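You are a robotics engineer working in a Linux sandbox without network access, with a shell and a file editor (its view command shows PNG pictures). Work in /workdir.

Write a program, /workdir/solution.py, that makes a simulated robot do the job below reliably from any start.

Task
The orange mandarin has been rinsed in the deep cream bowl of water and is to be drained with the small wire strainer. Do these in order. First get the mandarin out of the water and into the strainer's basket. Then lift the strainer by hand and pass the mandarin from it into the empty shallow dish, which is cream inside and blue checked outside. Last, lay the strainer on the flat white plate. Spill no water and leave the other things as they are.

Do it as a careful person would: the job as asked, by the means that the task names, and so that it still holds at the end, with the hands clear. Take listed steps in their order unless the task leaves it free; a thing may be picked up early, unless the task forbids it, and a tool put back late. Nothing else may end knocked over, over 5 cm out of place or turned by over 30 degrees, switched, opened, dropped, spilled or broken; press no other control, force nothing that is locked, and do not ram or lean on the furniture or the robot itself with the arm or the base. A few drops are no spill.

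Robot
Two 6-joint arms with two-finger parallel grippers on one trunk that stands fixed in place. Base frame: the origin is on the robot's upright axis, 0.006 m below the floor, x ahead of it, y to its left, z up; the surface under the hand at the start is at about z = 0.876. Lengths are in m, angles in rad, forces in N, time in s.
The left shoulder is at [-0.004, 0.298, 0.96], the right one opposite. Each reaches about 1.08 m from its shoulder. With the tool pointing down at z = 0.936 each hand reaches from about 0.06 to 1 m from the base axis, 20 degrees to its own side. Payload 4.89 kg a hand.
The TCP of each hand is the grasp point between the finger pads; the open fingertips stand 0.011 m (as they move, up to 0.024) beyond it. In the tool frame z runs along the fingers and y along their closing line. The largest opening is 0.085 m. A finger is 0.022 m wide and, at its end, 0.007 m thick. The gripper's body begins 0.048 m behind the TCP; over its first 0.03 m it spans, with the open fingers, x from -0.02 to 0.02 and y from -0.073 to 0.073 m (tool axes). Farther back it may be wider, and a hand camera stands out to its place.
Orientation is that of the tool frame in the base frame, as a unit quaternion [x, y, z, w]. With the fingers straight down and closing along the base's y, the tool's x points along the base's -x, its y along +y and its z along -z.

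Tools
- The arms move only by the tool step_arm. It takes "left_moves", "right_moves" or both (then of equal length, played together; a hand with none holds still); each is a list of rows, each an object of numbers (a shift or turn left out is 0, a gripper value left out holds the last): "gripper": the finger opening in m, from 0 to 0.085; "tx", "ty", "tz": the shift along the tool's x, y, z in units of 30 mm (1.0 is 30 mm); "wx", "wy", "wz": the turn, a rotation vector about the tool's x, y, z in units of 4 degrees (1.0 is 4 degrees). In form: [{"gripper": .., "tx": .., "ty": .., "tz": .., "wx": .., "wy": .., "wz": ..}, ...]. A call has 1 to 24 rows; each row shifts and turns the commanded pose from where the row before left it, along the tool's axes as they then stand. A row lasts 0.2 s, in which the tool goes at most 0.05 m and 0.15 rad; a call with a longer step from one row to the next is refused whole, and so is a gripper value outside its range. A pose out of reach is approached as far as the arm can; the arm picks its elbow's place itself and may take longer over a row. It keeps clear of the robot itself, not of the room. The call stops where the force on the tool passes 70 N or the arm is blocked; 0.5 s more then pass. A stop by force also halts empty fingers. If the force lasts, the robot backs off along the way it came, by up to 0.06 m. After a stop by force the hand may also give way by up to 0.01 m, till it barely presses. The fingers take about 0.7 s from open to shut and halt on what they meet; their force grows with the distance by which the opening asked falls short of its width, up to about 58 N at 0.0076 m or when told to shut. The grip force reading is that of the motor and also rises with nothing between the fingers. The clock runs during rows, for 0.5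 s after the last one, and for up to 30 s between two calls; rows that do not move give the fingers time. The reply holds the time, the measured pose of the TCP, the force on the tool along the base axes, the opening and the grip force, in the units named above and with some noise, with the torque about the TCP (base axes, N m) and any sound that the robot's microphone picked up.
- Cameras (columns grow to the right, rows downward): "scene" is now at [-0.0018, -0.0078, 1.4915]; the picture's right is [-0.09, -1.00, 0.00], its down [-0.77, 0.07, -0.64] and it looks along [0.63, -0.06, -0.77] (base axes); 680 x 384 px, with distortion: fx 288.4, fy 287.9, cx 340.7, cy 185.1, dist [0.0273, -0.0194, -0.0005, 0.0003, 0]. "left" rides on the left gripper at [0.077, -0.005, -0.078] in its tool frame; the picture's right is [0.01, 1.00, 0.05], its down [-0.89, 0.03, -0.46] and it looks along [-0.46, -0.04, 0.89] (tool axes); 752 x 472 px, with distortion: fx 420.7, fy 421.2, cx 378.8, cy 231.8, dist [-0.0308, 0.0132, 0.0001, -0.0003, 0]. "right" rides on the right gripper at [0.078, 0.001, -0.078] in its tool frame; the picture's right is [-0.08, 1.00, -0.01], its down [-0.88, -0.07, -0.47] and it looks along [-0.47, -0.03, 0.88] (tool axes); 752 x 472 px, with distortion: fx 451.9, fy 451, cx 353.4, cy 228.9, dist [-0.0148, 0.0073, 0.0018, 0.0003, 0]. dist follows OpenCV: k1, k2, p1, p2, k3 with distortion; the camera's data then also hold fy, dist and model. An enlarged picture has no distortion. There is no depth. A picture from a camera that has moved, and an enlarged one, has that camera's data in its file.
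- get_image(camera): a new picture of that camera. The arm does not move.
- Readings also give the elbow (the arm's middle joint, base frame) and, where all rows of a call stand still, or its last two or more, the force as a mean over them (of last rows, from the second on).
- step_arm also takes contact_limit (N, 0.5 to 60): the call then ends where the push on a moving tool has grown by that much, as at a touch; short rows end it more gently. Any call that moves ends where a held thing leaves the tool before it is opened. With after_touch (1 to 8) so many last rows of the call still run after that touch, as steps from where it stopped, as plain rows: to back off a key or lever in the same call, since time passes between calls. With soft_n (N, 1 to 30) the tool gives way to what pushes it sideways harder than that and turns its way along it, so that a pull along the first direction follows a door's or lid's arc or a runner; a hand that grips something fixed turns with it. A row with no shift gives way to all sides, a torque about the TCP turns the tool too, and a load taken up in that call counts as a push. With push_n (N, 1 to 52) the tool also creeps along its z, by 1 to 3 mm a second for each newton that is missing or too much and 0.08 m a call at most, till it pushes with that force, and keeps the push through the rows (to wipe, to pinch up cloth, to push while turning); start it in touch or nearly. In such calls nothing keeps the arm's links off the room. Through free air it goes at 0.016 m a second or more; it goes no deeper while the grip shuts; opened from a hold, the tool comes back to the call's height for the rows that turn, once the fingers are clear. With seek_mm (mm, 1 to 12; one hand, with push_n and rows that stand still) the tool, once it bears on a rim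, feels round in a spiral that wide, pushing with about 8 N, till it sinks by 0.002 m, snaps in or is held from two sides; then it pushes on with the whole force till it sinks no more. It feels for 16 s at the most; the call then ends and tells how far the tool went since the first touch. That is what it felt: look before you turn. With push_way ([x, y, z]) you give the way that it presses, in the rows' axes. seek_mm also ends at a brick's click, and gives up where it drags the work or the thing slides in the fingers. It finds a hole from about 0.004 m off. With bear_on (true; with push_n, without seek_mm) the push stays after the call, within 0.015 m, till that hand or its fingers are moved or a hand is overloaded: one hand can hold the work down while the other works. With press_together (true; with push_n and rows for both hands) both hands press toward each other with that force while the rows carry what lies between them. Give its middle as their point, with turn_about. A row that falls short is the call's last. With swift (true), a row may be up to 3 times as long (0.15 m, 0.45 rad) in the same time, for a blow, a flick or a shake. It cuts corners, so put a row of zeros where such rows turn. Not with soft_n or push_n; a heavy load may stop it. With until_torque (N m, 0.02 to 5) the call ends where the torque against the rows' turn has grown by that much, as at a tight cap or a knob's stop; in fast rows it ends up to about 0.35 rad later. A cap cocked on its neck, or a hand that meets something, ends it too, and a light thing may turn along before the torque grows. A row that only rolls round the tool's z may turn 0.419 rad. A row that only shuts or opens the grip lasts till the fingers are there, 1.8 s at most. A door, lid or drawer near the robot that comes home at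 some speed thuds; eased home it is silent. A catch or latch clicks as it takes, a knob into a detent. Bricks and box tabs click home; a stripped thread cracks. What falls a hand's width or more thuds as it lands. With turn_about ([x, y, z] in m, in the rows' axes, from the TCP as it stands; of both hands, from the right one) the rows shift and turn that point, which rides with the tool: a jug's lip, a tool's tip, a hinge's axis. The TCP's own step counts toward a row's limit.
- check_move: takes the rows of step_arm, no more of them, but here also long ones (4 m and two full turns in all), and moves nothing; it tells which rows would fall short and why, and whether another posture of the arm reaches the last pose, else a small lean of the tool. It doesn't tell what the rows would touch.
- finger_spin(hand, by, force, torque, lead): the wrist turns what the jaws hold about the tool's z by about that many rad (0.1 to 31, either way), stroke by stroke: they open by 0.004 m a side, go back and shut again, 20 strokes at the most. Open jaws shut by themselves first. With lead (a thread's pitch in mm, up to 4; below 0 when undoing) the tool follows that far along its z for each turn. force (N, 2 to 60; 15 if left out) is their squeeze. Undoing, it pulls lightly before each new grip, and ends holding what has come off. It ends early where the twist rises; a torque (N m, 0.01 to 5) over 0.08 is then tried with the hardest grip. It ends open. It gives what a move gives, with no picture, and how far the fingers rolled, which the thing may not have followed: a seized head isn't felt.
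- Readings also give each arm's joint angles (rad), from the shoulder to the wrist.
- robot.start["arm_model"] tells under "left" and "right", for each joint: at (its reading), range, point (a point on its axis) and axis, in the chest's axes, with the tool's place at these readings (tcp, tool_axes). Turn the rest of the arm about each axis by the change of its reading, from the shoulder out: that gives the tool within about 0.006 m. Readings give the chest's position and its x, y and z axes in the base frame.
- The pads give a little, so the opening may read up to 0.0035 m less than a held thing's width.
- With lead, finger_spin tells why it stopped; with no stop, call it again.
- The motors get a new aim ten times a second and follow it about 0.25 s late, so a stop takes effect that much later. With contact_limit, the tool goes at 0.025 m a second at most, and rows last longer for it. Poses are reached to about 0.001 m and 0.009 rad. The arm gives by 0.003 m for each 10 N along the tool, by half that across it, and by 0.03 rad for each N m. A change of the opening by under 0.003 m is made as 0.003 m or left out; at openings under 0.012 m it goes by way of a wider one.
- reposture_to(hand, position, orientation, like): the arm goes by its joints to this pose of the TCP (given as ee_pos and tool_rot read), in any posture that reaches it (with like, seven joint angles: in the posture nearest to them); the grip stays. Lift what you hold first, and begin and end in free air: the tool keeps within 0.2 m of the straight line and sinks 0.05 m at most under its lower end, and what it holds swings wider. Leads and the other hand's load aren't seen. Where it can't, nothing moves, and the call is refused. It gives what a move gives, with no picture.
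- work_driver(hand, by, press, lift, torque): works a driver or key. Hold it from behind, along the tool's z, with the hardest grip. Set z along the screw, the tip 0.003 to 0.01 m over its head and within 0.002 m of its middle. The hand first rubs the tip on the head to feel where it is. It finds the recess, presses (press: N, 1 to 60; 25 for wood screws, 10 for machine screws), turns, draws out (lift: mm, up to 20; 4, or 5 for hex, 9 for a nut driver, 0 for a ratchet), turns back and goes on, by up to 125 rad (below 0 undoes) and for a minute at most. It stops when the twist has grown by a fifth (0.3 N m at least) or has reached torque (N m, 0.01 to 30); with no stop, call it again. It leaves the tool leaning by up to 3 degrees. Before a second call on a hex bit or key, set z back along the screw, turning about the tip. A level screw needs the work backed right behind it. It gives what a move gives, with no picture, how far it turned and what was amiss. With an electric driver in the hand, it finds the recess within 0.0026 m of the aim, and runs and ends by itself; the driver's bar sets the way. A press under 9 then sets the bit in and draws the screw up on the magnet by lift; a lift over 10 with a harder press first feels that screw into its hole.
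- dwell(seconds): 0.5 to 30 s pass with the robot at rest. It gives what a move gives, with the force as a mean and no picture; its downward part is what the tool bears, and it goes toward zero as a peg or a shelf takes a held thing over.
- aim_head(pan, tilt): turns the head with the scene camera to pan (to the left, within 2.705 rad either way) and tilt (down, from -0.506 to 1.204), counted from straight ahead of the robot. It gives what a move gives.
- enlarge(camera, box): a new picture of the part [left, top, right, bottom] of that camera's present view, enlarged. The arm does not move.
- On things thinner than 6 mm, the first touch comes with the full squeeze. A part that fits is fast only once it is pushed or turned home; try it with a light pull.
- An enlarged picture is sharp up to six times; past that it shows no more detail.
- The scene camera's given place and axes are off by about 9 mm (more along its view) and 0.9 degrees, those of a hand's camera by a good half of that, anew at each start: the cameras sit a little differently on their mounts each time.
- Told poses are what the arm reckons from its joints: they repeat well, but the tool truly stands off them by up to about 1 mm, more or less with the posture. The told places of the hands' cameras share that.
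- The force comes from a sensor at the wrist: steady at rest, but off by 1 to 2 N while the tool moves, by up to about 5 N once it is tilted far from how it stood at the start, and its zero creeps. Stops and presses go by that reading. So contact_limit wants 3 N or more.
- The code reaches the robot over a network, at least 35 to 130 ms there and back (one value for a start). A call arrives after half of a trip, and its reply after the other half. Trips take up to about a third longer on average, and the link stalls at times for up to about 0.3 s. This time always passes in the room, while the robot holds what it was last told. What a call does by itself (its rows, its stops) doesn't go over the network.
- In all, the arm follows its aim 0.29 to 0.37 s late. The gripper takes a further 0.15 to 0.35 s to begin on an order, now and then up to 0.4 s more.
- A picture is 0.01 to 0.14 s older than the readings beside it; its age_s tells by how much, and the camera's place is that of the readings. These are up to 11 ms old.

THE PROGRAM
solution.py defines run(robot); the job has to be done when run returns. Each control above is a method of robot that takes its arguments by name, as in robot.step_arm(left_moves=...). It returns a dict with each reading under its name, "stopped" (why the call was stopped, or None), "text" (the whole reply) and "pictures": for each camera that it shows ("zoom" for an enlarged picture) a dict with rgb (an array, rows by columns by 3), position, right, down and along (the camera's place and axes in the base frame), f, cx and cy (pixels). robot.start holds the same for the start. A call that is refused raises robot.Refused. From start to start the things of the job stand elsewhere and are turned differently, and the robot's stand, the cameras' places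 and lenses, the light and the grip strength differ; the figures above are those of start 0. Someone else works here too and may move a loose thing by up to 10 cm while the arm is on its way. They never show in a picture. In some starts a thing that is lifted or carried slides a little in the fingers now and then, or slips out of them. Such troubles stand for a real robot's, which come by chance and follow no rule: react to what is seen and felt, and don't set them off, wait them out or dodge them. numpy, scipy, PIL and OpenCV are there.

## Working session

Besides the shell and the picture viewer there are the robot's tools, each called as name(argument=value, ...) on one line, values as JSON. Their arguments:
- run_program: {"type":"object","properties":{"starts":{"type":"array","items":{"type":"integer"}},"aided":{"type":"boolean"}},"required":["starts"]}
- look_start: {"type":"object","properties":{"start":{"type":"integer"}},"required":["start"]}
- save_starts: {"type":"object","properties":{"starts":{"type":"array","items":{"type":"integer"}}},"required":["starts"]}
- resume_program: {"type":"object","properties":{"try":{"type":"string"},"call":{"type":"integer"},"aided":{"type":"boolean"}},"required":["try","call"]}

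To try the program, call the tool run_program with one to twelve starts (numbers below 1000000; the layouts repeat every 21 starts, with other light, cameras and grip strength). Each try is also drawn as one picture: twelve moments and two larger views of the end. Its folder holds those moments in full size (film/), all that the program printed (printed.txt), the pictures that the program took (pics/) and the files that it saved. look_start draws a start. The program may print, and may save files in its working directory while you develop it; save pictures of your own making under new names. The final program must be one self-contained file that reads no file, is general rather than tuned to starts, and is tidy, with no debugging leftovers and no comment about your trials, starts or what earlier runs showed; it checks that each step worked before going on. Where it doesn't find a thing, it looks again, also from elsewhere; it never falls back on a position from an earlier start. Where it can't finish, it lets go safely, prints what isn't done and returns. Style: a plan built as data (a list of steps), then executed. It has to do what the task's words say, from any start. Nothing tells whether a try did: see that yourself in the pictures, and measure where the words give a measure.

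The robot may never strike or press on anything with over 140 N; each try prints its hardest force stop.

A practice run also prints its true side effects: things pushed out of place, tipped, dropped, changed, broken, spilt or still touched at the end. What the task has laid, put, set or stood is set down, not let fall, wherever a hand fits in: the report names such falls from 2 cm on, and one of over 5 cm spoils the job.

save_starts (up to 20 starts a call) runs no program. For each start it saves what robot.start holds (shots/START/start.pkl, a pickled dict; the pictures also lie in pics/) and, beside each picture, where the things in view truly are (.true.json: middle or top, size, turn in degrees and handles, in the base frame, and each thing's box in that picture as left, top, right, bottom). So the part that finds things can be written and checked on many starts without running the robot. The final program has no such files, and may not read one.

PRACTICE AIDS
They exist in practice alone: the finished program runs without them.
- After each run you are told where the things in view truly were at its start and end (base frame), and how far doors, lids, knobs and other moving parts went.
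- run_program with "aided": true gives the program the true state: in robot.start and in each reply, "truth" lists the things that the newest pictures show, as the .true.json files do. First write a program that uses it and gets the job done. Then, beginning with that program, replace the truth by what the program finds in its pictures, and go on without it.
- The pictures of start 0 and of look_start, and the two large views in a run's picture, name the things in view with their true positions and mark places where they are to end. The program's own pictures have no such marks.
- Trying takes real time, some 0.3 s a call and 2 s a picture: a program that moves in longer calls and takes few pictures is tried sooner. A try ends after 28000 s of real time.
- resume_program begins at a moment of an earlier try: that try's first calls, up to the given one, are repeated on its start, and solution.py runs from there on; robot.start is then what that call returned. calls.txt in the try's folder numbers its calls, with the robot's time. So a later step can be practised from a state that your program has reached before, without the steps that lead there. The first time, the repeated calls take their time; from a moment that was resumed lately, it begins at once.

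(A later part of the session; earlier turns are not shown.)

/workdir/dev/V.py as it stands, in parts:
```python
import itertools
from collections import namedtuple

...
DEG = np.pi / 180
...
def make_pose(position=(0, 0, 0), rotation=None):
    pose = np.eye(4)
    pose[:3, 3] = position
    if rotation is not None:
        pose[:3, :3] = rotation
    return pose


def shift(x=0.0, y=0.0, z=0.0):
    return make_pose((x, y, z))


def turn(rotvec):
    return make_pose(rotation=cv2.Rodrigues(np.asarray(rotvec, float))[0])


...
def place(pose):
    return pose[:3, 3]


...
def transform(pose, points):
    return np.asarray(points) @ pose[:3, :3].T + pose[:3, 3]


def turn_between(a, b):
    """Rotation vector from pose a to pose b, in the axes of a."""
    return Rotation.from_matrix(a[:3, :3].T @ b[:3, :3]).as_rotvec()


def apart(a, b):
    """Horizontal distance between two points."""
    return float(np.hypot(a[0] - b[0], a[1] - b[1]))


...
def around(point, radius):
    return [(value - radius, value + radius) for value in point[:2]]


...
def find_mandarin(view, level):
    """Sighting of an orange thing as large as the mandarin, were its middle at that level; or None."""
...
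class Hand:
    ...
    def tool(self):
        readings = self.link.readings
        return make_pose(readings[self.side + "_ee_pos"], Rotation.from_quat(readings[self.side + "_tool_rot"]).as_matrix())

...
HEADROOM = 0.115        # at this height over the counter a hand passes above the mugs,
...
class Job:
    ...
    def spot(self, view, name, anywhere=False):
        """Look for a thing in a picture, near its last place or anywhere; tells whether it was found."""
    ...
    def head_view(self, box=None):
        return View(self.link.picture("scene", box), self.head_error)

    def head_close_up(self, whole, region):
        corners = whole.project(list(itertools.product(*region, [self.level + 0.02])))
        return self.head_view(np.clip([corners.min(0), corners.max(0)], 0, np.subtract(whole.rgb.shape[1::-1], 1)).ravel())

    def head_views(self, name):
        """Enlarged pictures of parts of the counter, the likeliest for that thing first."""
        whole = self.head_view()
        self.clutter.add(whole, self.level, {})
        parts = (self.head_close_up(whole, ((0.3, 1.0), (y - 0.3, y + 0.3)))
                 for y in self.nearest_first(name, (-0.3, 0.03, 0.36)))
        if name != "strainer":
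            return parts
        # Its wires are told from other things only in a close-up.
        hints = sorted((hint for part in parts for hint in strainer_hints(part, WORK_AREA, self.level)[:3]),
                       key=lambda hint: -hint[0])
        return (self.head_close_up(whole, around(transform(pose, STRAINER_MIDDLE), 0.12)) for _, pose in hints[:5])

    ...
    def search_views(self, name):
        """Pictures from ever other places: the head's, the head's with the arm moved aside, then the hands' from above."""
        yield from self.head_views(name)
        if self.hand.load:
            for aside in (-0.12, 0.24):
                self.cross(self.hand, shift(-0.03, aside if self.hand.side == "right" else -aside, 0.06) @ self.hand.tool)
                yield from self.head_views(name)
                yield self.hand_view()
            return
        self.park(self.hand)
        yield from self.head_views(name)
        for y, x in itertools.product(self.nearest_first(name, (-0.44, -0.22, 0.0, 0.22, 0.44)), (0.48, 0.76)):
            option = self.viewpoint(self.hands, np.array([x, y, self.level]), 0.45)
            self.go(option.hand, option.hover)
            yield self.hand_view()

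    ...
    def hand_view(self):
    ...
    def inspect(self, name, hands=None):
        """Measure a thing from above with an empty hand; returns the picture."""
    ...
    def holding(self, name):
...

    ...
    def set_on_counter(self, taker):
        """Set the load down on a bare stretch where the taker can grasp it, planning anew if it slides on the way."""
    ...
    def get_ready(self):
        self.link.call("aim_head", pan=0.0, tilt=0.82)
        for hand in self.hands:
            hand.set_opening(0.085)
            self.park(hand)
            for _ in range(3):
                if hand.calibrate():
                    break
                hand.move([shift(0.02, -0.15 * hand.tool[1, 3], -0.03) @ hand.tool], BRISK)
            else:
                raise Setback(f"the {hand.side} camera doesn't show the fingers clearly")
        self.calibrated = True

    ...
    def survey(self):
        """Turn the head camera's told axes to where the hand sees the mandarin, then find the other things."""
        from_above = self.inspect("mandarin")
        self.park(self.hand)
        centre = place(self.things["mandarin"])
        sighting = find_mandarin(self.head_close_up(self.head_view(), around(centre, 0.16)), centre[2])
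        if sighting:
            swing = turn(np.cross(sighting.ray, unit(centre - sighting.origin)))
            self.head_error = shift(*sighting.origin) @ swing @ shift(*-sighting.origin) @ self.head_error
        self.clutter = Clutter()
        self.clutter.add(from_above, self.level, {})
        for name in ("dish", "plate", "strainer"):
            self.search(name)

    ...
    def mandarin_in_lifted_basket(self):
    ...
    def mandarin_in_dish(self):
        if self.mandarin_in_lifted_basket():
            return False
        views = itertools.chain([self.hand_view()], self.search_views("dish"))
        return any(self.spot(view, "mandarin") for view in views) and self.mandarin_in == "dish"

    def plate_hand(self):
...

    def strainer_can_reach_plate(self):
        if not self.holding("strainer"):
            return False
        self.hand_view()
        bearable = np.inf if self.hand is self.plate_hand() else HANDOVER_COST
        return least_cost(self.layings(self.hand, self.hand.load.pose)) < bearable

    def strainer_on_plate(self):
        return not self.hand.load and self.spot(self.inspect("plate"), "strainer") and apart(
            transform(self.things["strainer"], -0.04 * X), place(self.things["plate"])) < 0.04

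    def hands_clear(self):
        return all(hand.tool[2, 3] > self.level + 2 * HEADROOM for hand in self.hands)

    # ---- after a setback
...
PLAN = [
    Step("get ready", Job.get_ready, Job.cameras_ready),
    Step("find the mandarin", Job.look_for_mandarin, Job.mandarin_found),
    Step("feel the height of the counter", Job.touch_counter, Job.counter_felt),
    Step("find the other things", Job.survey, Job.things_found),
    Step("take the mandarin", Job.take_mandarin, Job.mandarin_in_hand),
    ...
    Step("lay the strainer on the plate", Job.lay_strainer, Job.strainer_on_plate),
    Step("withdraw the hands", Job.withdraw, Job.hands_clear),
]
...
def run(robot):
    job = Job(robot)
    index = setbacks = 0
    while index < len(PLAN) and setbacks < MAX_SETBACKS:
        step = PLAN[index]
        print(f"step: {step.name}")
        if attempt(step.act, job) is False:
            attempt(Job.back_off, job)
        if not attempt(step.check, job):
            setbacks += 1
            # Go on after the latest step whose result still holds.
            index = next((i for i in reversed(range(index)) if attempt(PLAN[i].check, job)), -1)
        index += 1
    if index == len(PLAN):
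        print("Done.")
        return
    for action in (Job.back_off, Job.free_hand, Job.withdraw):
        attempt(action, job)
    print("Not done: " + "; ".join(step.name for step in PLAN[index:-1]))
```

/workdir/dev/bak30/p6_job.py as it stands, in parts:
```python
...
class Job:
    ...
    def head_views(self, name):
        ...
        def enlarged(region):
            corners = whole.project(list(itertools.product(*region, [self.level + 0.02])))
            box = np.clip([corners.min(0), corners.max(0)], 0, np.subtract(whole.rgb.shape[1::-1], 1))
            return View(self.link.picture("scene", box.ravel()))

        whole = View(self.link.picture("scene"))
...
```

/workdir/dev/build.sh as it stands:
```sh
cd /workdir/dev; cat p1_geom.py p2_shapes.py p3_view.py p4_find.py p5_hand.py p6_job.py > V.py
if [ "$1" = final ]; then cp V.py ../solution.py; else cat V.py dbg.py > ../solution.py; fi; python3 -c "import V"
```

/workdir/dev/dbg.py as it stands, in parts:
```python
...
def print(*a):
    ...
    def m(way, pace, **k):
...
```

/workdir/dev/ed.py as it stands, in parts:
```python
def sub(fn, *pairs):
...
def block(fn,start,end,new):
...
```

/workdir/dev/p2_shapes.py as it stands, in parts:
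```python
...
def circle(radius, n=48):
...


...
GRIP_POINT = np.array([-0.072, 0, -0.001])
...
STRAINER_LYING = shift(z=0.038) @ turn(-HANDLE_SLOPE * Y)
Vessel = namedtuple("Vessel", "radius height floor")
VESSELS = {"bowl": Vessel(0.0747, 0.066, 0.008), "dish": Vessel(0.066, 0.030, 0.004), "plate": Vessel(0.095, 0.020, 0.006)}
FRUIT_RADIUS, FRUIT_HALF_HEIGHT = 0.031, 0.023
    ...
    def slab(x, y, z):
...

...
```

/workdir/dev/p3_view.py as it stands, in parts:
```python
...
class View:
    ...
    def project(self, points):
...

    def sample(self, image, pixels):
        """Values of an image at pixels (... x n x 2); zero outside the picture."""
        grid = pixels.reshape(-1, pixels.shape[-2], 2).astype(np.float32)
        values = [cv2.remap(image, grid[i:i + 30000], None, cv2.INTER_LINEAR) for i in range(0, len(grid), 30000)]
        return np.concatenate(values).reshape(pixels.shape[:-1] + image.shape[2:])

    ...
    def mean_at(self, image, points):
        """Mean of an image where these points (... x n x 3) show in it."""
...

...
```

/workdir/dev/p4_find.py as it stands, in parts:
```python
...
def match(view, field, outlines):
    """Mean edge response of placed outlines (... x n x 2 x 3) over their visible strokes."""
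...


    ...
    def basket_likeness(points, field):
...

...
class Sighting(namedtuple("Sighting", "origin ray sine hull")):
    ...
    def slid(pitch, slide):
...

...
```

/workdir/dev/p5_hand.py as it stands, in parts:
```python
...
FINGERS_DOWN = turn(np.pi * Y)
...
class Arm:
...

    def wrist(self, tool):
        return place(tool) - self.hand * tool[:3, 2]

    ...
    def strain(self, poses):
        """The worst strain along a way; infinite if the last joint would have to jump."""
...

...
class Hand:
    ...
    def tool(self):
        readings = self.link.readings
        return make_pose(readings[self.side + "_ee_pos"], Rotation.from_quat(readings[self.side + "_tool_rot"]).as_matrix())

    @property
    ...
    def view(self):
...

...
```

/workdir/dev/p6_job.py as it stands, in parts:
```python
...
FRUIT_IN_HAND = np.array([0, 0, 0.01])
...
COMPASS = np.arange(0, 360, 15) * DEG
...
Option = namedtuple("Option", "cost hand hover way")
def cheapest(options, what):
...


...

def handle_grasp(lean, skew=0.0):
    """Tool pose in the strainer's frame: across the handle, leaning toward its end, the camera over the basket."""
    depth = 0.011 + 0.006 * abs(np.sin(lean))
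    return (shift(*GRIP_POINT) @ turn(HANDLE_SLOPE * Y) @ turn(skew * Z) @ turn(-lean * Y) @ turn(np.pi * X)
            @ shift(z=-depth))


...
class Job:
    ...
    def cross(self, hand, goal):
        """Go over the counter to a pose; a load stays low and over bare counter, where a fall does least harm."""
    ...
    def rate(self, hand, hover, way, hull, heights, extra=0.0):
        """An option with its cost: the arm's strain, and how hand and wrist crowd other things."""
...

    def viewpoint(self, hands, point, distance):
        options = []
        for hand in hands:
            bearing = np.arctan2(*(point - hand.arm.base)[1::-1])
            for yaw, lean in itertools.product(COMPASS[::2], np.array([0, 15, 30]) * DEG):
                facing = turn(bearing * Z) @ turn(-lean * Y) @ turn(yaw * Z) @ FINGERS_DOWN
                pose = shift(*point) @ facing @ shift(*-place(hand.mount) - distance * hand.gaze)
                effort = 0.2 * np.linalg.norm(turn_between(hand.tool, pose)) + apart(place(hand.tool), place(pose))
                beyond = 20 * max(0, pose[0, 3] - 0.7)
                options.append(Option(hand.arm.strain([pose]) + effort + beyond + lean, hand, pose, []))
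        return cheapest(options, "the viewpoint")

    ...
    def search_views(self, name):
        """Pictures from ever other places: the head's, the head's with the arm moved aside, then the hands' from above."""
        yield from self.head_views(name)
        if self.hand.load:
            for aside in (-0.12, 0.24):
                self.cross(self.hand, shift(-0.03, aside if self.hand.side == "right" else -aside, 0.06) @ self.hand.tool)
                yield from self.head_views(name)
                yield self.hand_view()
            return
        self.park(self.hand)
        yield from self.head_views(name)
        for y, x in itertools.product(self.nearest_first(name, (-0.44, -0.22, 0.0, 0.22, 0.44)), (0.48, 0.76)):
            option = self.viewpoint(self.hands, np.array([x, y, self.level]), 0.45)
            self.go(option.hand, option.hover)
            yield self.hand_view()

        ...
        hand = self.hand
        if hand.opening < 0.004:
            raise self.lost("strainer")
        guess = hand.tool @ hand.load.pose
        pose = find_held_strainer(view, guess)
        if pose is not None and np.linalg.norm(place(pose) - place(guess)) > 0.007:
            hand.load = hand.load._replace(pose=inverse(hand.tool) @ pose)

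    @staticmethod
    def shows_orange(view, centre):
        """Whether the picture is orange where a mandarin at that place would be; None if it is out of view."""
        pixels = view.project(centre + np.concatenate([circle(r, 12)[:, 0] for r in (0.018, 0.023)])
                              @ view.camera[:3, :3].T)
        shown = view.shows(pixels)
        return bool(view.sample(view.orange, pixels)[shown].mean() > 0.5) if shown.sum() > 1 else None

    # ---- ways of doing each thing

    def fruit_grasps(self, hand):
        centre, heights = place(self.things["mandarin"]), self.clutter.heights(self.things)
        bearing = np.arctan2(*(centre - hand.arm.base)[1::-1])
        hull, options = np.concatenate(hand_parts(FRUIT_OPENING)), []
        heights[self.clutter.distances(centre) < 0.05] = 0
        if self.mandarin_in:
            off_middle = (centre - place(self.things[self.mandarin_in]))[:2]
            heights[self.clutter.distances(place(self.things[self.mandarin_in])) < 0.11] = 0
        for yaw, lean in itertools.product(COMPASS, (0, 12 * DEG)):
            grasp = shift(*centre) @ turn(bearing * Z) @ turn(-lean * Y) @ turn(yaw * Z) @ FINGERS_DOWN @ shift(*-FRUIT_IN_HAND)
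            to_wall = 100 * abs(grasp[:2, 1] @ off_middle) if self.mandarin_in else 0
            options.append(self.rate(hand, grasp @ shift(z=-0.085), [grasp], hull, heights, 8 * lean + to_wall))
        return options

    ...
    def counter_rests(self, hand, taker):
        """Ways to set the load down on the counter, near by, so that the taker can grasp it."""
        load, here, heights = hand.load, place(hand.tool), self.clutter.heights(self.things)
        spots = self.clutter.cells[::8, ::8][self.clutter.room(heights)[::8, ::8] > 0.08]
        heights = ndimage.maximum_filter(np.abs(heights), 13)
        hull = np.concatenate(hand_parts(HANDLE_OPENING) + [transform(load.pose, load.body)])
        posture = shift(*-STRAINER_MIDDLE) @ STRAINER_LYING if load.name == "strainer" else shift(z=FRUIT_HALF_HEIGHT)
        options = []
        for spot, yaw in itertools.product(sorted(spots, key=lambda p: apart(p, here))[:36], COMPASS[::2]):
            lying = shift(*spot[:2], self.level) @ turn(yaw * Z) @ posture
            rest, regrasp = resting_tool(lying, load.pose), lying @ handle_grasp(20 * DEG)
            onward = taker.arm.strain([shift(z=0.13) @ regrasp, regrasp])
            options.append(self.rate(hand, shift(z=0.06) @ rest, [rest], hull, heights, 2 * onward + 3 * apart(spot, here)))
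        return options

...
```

```bash
cd /workdir/dev; mkdir -p bak34; cp p?_*.py dbg.py bak34/; cat ed.py; python3 - <<'E'
from ed import *
sub('p1_geom.py','import itertools\n','''"""Drain a mandarin: bowl of water -> strainer -> dish, then lay the strainer on the plate.

Things are found by fitting their outlines to the pictures, first from the head and then from a hand just before
it acts; heights are found by touch. PLAN, at the end, lists the steps, each with the check that it worked.
"""
import itertools
''')
sub('p6_job.py',
'''    def strainer_can_reach_plate(self):
        if not self.holding("strainer"):
''','''    def strainer_can_reach_plate(self):
        if not self.holding("strainer"):
''',
'''        return not self.hand.load and self.spot(self.inspect("plate"), "strainer") and apart(
            transform(self.things["strainer"], -0.04 * X), place(self.things["plate"])) < 0.04

    def hands_clear(self):
        return all(hand.tool[2, 3] > self.level + 2 * HEADROOM for hand in self.hands)
''','''        if self.hand.load or self.mandarin_in != "dish" or not self.spot(self.inspect("plate"), "strainer"):
            return False
        return apart(transform(self.things["strainer"], -0.04 * X), place(self.things["plate"])) < 0.04

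    def all_in_place(self):
        hands_clear = all(hand.tool[2, 3] > self.level + 2 * HEADROOM for hand in self.hands)
        return hands_clear and self.dish_shows_mandarin(self.head_close_up(self.head_view(), around(place(self.things["dish"]), 0.16)))
''',
'''        if self.mandarin_in_lifted_basket():
            return False
        views = itertools.chain([self.hand_view()], self.search_views("dish"))
        return any(self.spot(view, "mandarin") for view in views) and self.mandarin_in == "dish"
''','''        return not self.mandarin_in_lifted_basket() and self.dish_shows_mandarin(self.hand_view())

    def dish_shows_mandarin(self, first_view):
        self.mandarin_in = None
        views = itertools.chain([first_view], self.search_views("dish"))
        return any(self.spot(view, "mandarin") for view in views) and self.mandarin_in == "dish"
''',
'Job.withdraw, Job.hands_clear)','Job.withdraw, Job.all_in_place)',
'''        if self.hand.load:
            self.set_on_counter(self.hand)
''','''        for hand in self.hands:
            if hand.load:
                self.hand = hand
                self.set_on_counter(hand)
''')
E
grep -n "def note_mandarin" -A24 p6_job.py; awk 'length>130' V.py | wc -l; awk '{print length}' V.py | sort -n | tail -5; python3 -m pyflakes V.py; python3 -m pycodestyle --version; python3 -m flake8 --version
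```

```text
def sub(fn, *pairs):
    s=open(fn).read()
    for a,b in zip(pairs[::2],pairs[1::2]):
        assert s.count(a)==1,(s.count(a),a)
        s=s.replace(a,b)
    open(fn,'w').write(s)
def block(fn,start,end,new):
    s=open(fn).read(); assert s.count(start)==1,(s.count(start),start)
    i=s.index(start); j=len(s) if end is None else s.index(end,i+1)
    open(fn,'w').write(s[:i]+new+s[j:])
129:    def note_mandarin(self, view, sighting):
130-        """Work out from a sighting what the mandarin lies in, and where."""
131-        def rest_in(name):
132-            if name == "strainer":
133-                return transform(self.things[name], FRUIT_SEAT), 0.016
134-            vessel = VESSELS[name]
135-            return place(self.things[name]) + (FRUIT_HALF_HEIGHT + vessel.floor - vessel.height) * Z, vessel.radius - 0.015
136-
137-        def outside(name):
138-            rest, room = rest_in(name)
139-            return apart(sighting.at_height(rest[2]), rest) - room
140-
141-        height, self.mandarin_in = self.level + FRUIT_HALF_HEIGHT, None
142-        self.things.setdefault("bowl", shift(*sighting.at_height(height)[:2], self.level + VESSELS["bowl"].height))
143-        for name in ("strainer", *VESSELS):
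144-            if name in self.things and outside(name) < 0.1:
145-                self.spot(view, name)
146-                if outside(name) < 0:
147-                    height, self.mandarin_in = rest_in(name)[0][2], name
148-                    break
149-        self.things["mandarin"] = shift(*sighting.at_height(height))
150-
151-    def spot(self, view, name, anywhere=False):
152-        """Look for a thing in a picture, near its last place or anywhere; tells whether it was found."""
153-        guess = None if anywhere else self.things.get(name)
0
127
127
128
128
130
python3.13: No module named pyflakes
python3.13: No module named pycodestyle
python3.13: No module named flake8
```

```bash
cd /workdir/dev; python3 - <<'E'
from ed import *
sub('p6_job.py',
'''self.dish_shows_mandarin(self.head_close_up(self.head_view(), around(place(self.things["dish"]), 0.16)))''','''self.dish_shows_mandarin(self.head_view_of("dish"))''',
'''find_mandarin(self.head_close_up(self.head_view(), around(centre, 0.16)), centre[2])''','''find_mandarin(self.head_view_of("mandarin"), centre[2])''',
'''    def head_views(self, name):
''','''    def head_view_of(self, name):
        return self.head_close_up(self.head_view(), around(place(self.things[name]), 0.16))

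    def head_views(self, name):
''',
'''PLAN[index:-1]))''','''PLAN[index:-1] or PLAN[-1:]))''')
E
bash build.sh; awk 'length>120 {print FILENAME":"FNR": "$0}' p?_*.py
cat > lint.py <<'E'
import ast,re,collections
src=open('/workdir/dev/V.py').read(); tree=ast.parse(src)
used=collections.Counter()
for n in ast.walk(tree):
    if isinstance(n,ast.Name) and isinstance(n.ctx,ast.Load): used[n.id]+=1
    if isinstance(n,ast.Attribute) and isinstance(n.ctx,ast.Load): used[n.attr]+=1
for n in ast.walk(tree):
    if isinstance(n,(ast.FunctionDef,ast.ClassDef)) and not used[n.name] and n.name not in('run','__init__'): print('unused def',n.name)
    if isinstance(n,ast.Name) and isinstance(n.ctx,ast.Store) and not used[n.id] and n.id!='_': print('unused name',n.id)
    if isinstance(n,ast.Attribute) and isinstance(n.ctx,ast.Store) and not used[n.attr]: print('unused attr',n.attr)
    if isinstance(n,ast.FunctionDef):
        loads={m.id for m in ast.walk(n) if isinstance(m,ast.Name) and isinstance(m.ctx,ast.Load)}
        for v in {m.id for m in ast.walk(n) if isinstance(m,ast.Name) and isinstance(m.ctx,ast.Store)}|{a.arg for a in n.args.args}:
            if v not in loads and v!='_': print('unused local',n.name,v)
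E
python3 lint.py
```

```text
p2_shapes.py:47: BASKET_DROOP = np.concatenate([transform(turn(angle * DEG * Y), BASKET_BODY - GRIP_POINT) + GRIP_POINT for angle in (30, 60)])
p2_shapes.py:52: VESSELS = {"bowl": Vessel(0.0747, 0.066, 0.008), "dish": Vessel(0.066, 0.030, 0.004), "plate": Vessel(0.095, 0.020, 0.006)}
p2_shapes.py:71:     link = np.array(slab(pad, (half, half + 0.03), tip - 0.042) + slab((-0.02, 0.02), (half, 0.06 + 0.3 * half), -0.045))
p3_view.py:147:     fits = [fit_outline(view, OPEN_FINGERS, tool @ shift(*guess), spread, 0.0015, 0.0001) for _, guess in sorted(guesses)[-3:]]
p4_find.py:66:         scores = basket_likeness(point[None], field) + match(view, field, wires + point) + 2 * view.mean_at(plain, flanks + point)
p4_find.py:67:         hints.append((scores.max(), shift(*point) @ turn(2 * np.pi * scores.argmax() / len(scores) * Z) @ STRAINER_LYING))
p4_find.py:93:         pixels = view.project(transform(rim, np.concatenate([circle(r * vessel.radius)[:, 0] for r in radii]) - depth * Z))
p4_find.py:173:     poses = list(itertools.starmap(slid, itertools.product(np.arange(-42, 79, 3) * DEG, np.arange(-0.02, 0.021, 0.002))))
p4_find.py:193:         plain = np.float32((view.contrast < 3.5) & (tint.mean(2) > -0.9) & (np.ptp(tint, axis=2) < 0.4) & (view.clear > 0))
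p4_find.py:207:         bare = cv2.morphologyEx(np.uint8(self.bare), cv2.MORPH_OPEN, cv2.getStructuringElement(cv2.MORPH_ELLIPSE, (13, 13))) > 0
p5_hand.py:104:             yield [make_pose(point, (turn(t * yaw * Z) @ start @ turn(t * tilt))[:3, :3]) for point, t in zip(points, shares)]
p5_hand.py:122:         return make_pose(readings[self.side + "_ee_pos"], Rotation.from_quat(readings[self.side + "_tool_rot"]).as_matrix())
p6_job.py:35:     """Tool pose at which a thing held at grip lies so, except for a droop that the hand can't lean far enough to undo."""
p6_job.py:105:         self.cross(hand, min((shift(distance * np.cos(b), distance * np.sin(b)) @ hand.tool for b in bearings), key=cost))
p6_job.py:135:             return place(self.things[name]) + (FRUIT_HALF_HEIGHT + vessel.floor - vessel.height) * Z, vessel.radius - 0.015
p6_job.py:178:         return self.head_view(np.clip([corners.min(0), corners.max(0)], 0, np.subtract(whole.rgb.shape[1::-1], 1)).ravel())
p6_job.py:201:         """Pictures from ever other places: the head's, the head's with the arm moved aside, then the hands' from above."""
p6_job.py:205:                 self.cross(self.hand, shift(-0.03, aside if self.hand.side == "right" else -aside, 0.06) @ self.hand.tool)
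p6_job.py:316:             grasp = shift(*centre) @ turn(bearing * Z) @ turn(-lean * Y) @ turn(yaw * Z) @ FINGERS_DOWN @ shift(*-FRUIT_IN_HAND)
p6_job.py:328:             seat = (strainer @ shift(z=over_rim) @ turn(share * upright) @ turn(yaw * Z) @ FINGERS_DOWN @ shift(*-middle))
p6_job.py:384:             options.append(self.rate(hand, shift(z=0.06) @ rest, [rest], hull, heights, 2 * onward + 3 * apart(spot, here)))
p6_job.py:529:             return best.cost + least_cost(self.pourings(hand, grip)) + min(least_cost(self.layings(hand, grip)), HANDOVER_COST)
unused local sample self
unused local viewpoint self
```

```bash
cd /workdir/dev; python3 - <<'E'
from ed import *
sub('p2_shapes.py',
'''BASKET_BODY - GRIP_POINT) + GRIP_POINT for angle in (30, 60)])''','''BASKET_BODY - GRIP_POINT) + GRIP_POINT
                               for angle in (30, 60)])''',
'''VESSELS = {"bowl": Vessel(0.0747, 0.066, 0.008), "dish": Vessel(0.066, 0.030, 0.004), "plate": Vessel(0.095, 0.020, 0.006)}''',
'''VESSELS = {"bowl": Vessel(0.0747, 0.066, 0.008),
           "dish": Vessel(0.066, 0.030, 0.004),
           "plate": Vessel(0.095, 0.020, 0.006)}''',
'''tip - 0.042) + slab((-0.02, 0.02)''','''tip - 0.042)
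                    + slab((-0.02, 0.02)''')
sub('p3_view.py',
'''spread, 0.0015, 0.0001) for _, guess''','''spread, 0.0015, 0.0001)
            for _, guess''',
'''    def sample(self, image, pixels):''','''    @staticmethod
    def sample(image, pixels):''')
sub('p4_find.py',
'''        scores = basket_likeness(point[None], field) + match(view, field, wires + point) + 2 * view.mean_at(plain, flanks + point)
        hints.append((scores.max(), shift(*point) @ turn(2 * np.pi * scores.argmax() / len(scores) * Z) @ STRAINER_LYING))
''','''        scores = match(view, field, wires + point) + 2 * view.mean_at(plain, flanks + point)
        pose = shift(*point) @ turn(2 * np.pi * scores.argmax() / len(scores) * Z) @ STRAINER_LYING
        hints.append((scores.max() + basket_likeness(point[None], field)[0], pose))
''',
'''        pixels = view.project(transform(rim, np.concatenate([circle(r * vessel.radius)[:, 0] for r in radii]) - depth * Z))
''','''        rings = np.concatenate([circle(r * vessel.radius)[:, 0] for r in radii])
        pixels = view.project(transform(rim, rings - depth * Z))
''',
'''    poses = list(itertools.starmap(slid, itertools.product(np.arange(-42, 79, 3) * DEG, np.arange(-0.02, 0.021, 0.002))))
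''','''    poses = [slid(pitch * DEG, slide) for pitch in range(-42, 79, 3) for slide in np.arange(-0.02, 0.021, 0.002)]
''',
'''        plain = np.float32((view.contrast < 3.5) & (tint.mean(2) > -0.9) & (np.ptp(tint, axis=2) < 0.4) & (view.clear > 0))
''','''        pale = (tint.mean(2) > -0.9) & (np.ptp(tint, axis=2) < 0.4)
        plain = np.float32(pale & (view.contrast < 3.5) & (view.clear > 0))
''',
'''        bare = cv2.morphologyEx(np.uint8(self.bare), cv2.MORPH_OPEN, cv2.getStructuringElement(cv2.MORPH_ELLIPSE, (13, 13))) > 0
''','''        disc = cv2.getStructuringElement(cv2.MORPH_ELLIPSE, (13, 13))
        bare = cv2.morphologyEx(np.uint8(self.bare), cv2.MORPH_OPEN, disc) > 0
''')
sub('p5_hand.py',
'''turn(t * tilt))[:3, :3]) for point, t''','''turn(t * tilt))[:3, :3])
                   for point, t''',
'''        readings = self.link.readings
        return make_pose(readings[self.side + "_ee_pos"], Rotation.from_quat(readings[self.side + "_tool_rot"]).as_matrix())
''','''        rotation = Rotation.from_quat(self.link.readings[self.side + "_tool_rot"])
        return make_pose(self.link.readings[self.side + "_ee_pos"], rotation.as_matrix())
''')
sub('p6_job.py',
'''"""Tool pose at which a thing held at grip lies so, except for a droop that the hand can't lean far enough to undo."""''',
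'''"""Tool pose at which a thing held at grip lies so, but for a droop that the hand can't lean far enough to undo."""''',
'''        self.cross(hand, min((shift(distance * np.cos(b), distance * np.sin(b)) @ hand.tool for b in bearings), key=cost))
''','''        poses = [shift(distance * np.cos(b), distance * np.sin(b)) @ hand.tool for b in bearings]
        self.cross(hand, min(poses, key=cost))
''',
'''            vessel = VESSELS[name]
            return place(self.things[name]) + (FRUIT_HALF_HEIGHT + vessel.floor - vessel.height) * Z, vessel.radius - 0.015
''','''            vessel, rim = VESSELS[name], place(self.things[name])
            return rim + (FRUIT_HALF_HEIGHT + vessel.floor - vessel.height) * Z, vessel.radius - 0.015
''',
'''        return self.head_view(np.clip([corners.min(0), corners.max(0)], 0, np.subtract(whole.rgb.shape[1::-1], 1)).ravel())
''','''        box = np.clip([corners.min(0), corners.max(0)], 0, np.subtract(whole.rgb.shape[1::-1], 1))
        return self.head_view(box.ravel())
''',
'''"""Pictures from ever other places: the head's, the head's with the arm moved aside, then the hands' from above."""''',
'''"""Pictures from ever other places: the head's, again with the arm moved aside, then the hands' from above."""''',
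'''            for aside in (-0.12, 0.24):
                self.cross(self.hand, shift(-0.03, aside if self.hand.side == "right" else -aside, 0.06) @ self.hand.tool)
''','''            for aside in np.sign(self.hand.arm.base[1]) * np.array([0.12, -0.24]):
                self.cross(self.hand, shift(-0.03, aside, 0.06) @ self.hand.tool)
''',
'''            grasp = shift(*centre) @ turn(bearing * Z) @ turn(-lean * Y) @ turn(yaw * Z) @ FINGERS_DOWN @ shift(*-FRUIT_IN_HAND)
''','''            grasp = hand.arm.pointing_at(centre, yaw, lean) @ shift(*-FRUIT_IN_HAND)
''',
'''        bearing = np.arctan2(*(centre - hand.arm.base)[1::-1])
''','',
'''            seat = (strainer @ shift(z=over_rim) @ turn(share * upright) @ turn(yaw * Z) @ FINGERS_DOWN @ shift(*-middle))
''','''            facing = turn(share * upright) @ turn(yaw * Z) @ FINGERS_DOWN
            seat = strainer @ shift(z=over_rim) @ facing @ shift(*-middle)
''',
'''            onward = taker.arm.strain([shift(z=0.13) @ regrasp, regrasp])
            options.append(self.rate(hand, shift(z=0.06) @ rest, [rest], hull, heights, 2 * onward + 3 * apart(spot, here)))
''','''            bother = 2 * taker.arm.strain([shift(z=0.13) @ regrasp, regrasp]) + 3 * apart(spot, here)
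            options.append(self.rate(hand, shift(z=0.06) @ rest, [rest], hull, heights, bother))
''')
block('p6_job.py','    def viewpoint(self','    def note_mandarin','')
sub('p6_job.py','''def handle_grasp(lean''','''def viewpoint(hands, point, distance):
    """The handiest pose from which one of these hands sees a point from above."""
    options = []
    for hand, yaw, lean in itertools.product(hands, COMPASS[::2], np.array([0, 15, 30]) * DEG):
        pose = hand.arm.pointing_at(point, yaw, lean) @ shift(*-place(hand.mount) - distance * hand.gaze)
        effort = 0.2 * np.linalg.norm(turn_between(hand.tool, pose)) + apart(place(hand.tool), place(pose))
        beyond = 20 * max(0, pose[0, 3] - 0.7)
        options.append(Option(hand.arm.strain([pose]) + effort + beyond + lean, hand, pose, []))
    return cheapest(options, "the viewpoint")


def handle_grasp(lean''')
s=open('p6_job.py').read().replace('self.viewpoint(','viewpoint('); open('p6_job.py','w').write(s)
sub('p5_hand.py','''    def wrist(self, tool):''','''    def pointing_at(self, point, yaw, lean):
        """Tool pose at a point, with the fingers down but leaning away from the shoulder."""
        bearing = np.arctan2(*(point - self.base)[1::-1])
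        return shift(*point) @ turn(bearing * Z) @ turn(-lean * Y) @ turn(yaw * Z) @ FINGERS_DOWN

    def wrist(self, tool):''')
E
bash build.sh; awk 'length>120 {print FILENAME":"FNR": "$0}' p?_*.py; python3 lint.py
```

```text
p6_job.py:530:             return best.cost + least_cost(self.pourings(hand, grip)) + min(least_cost(self.layings(hand, grip)), HANDOVER_COST)
```

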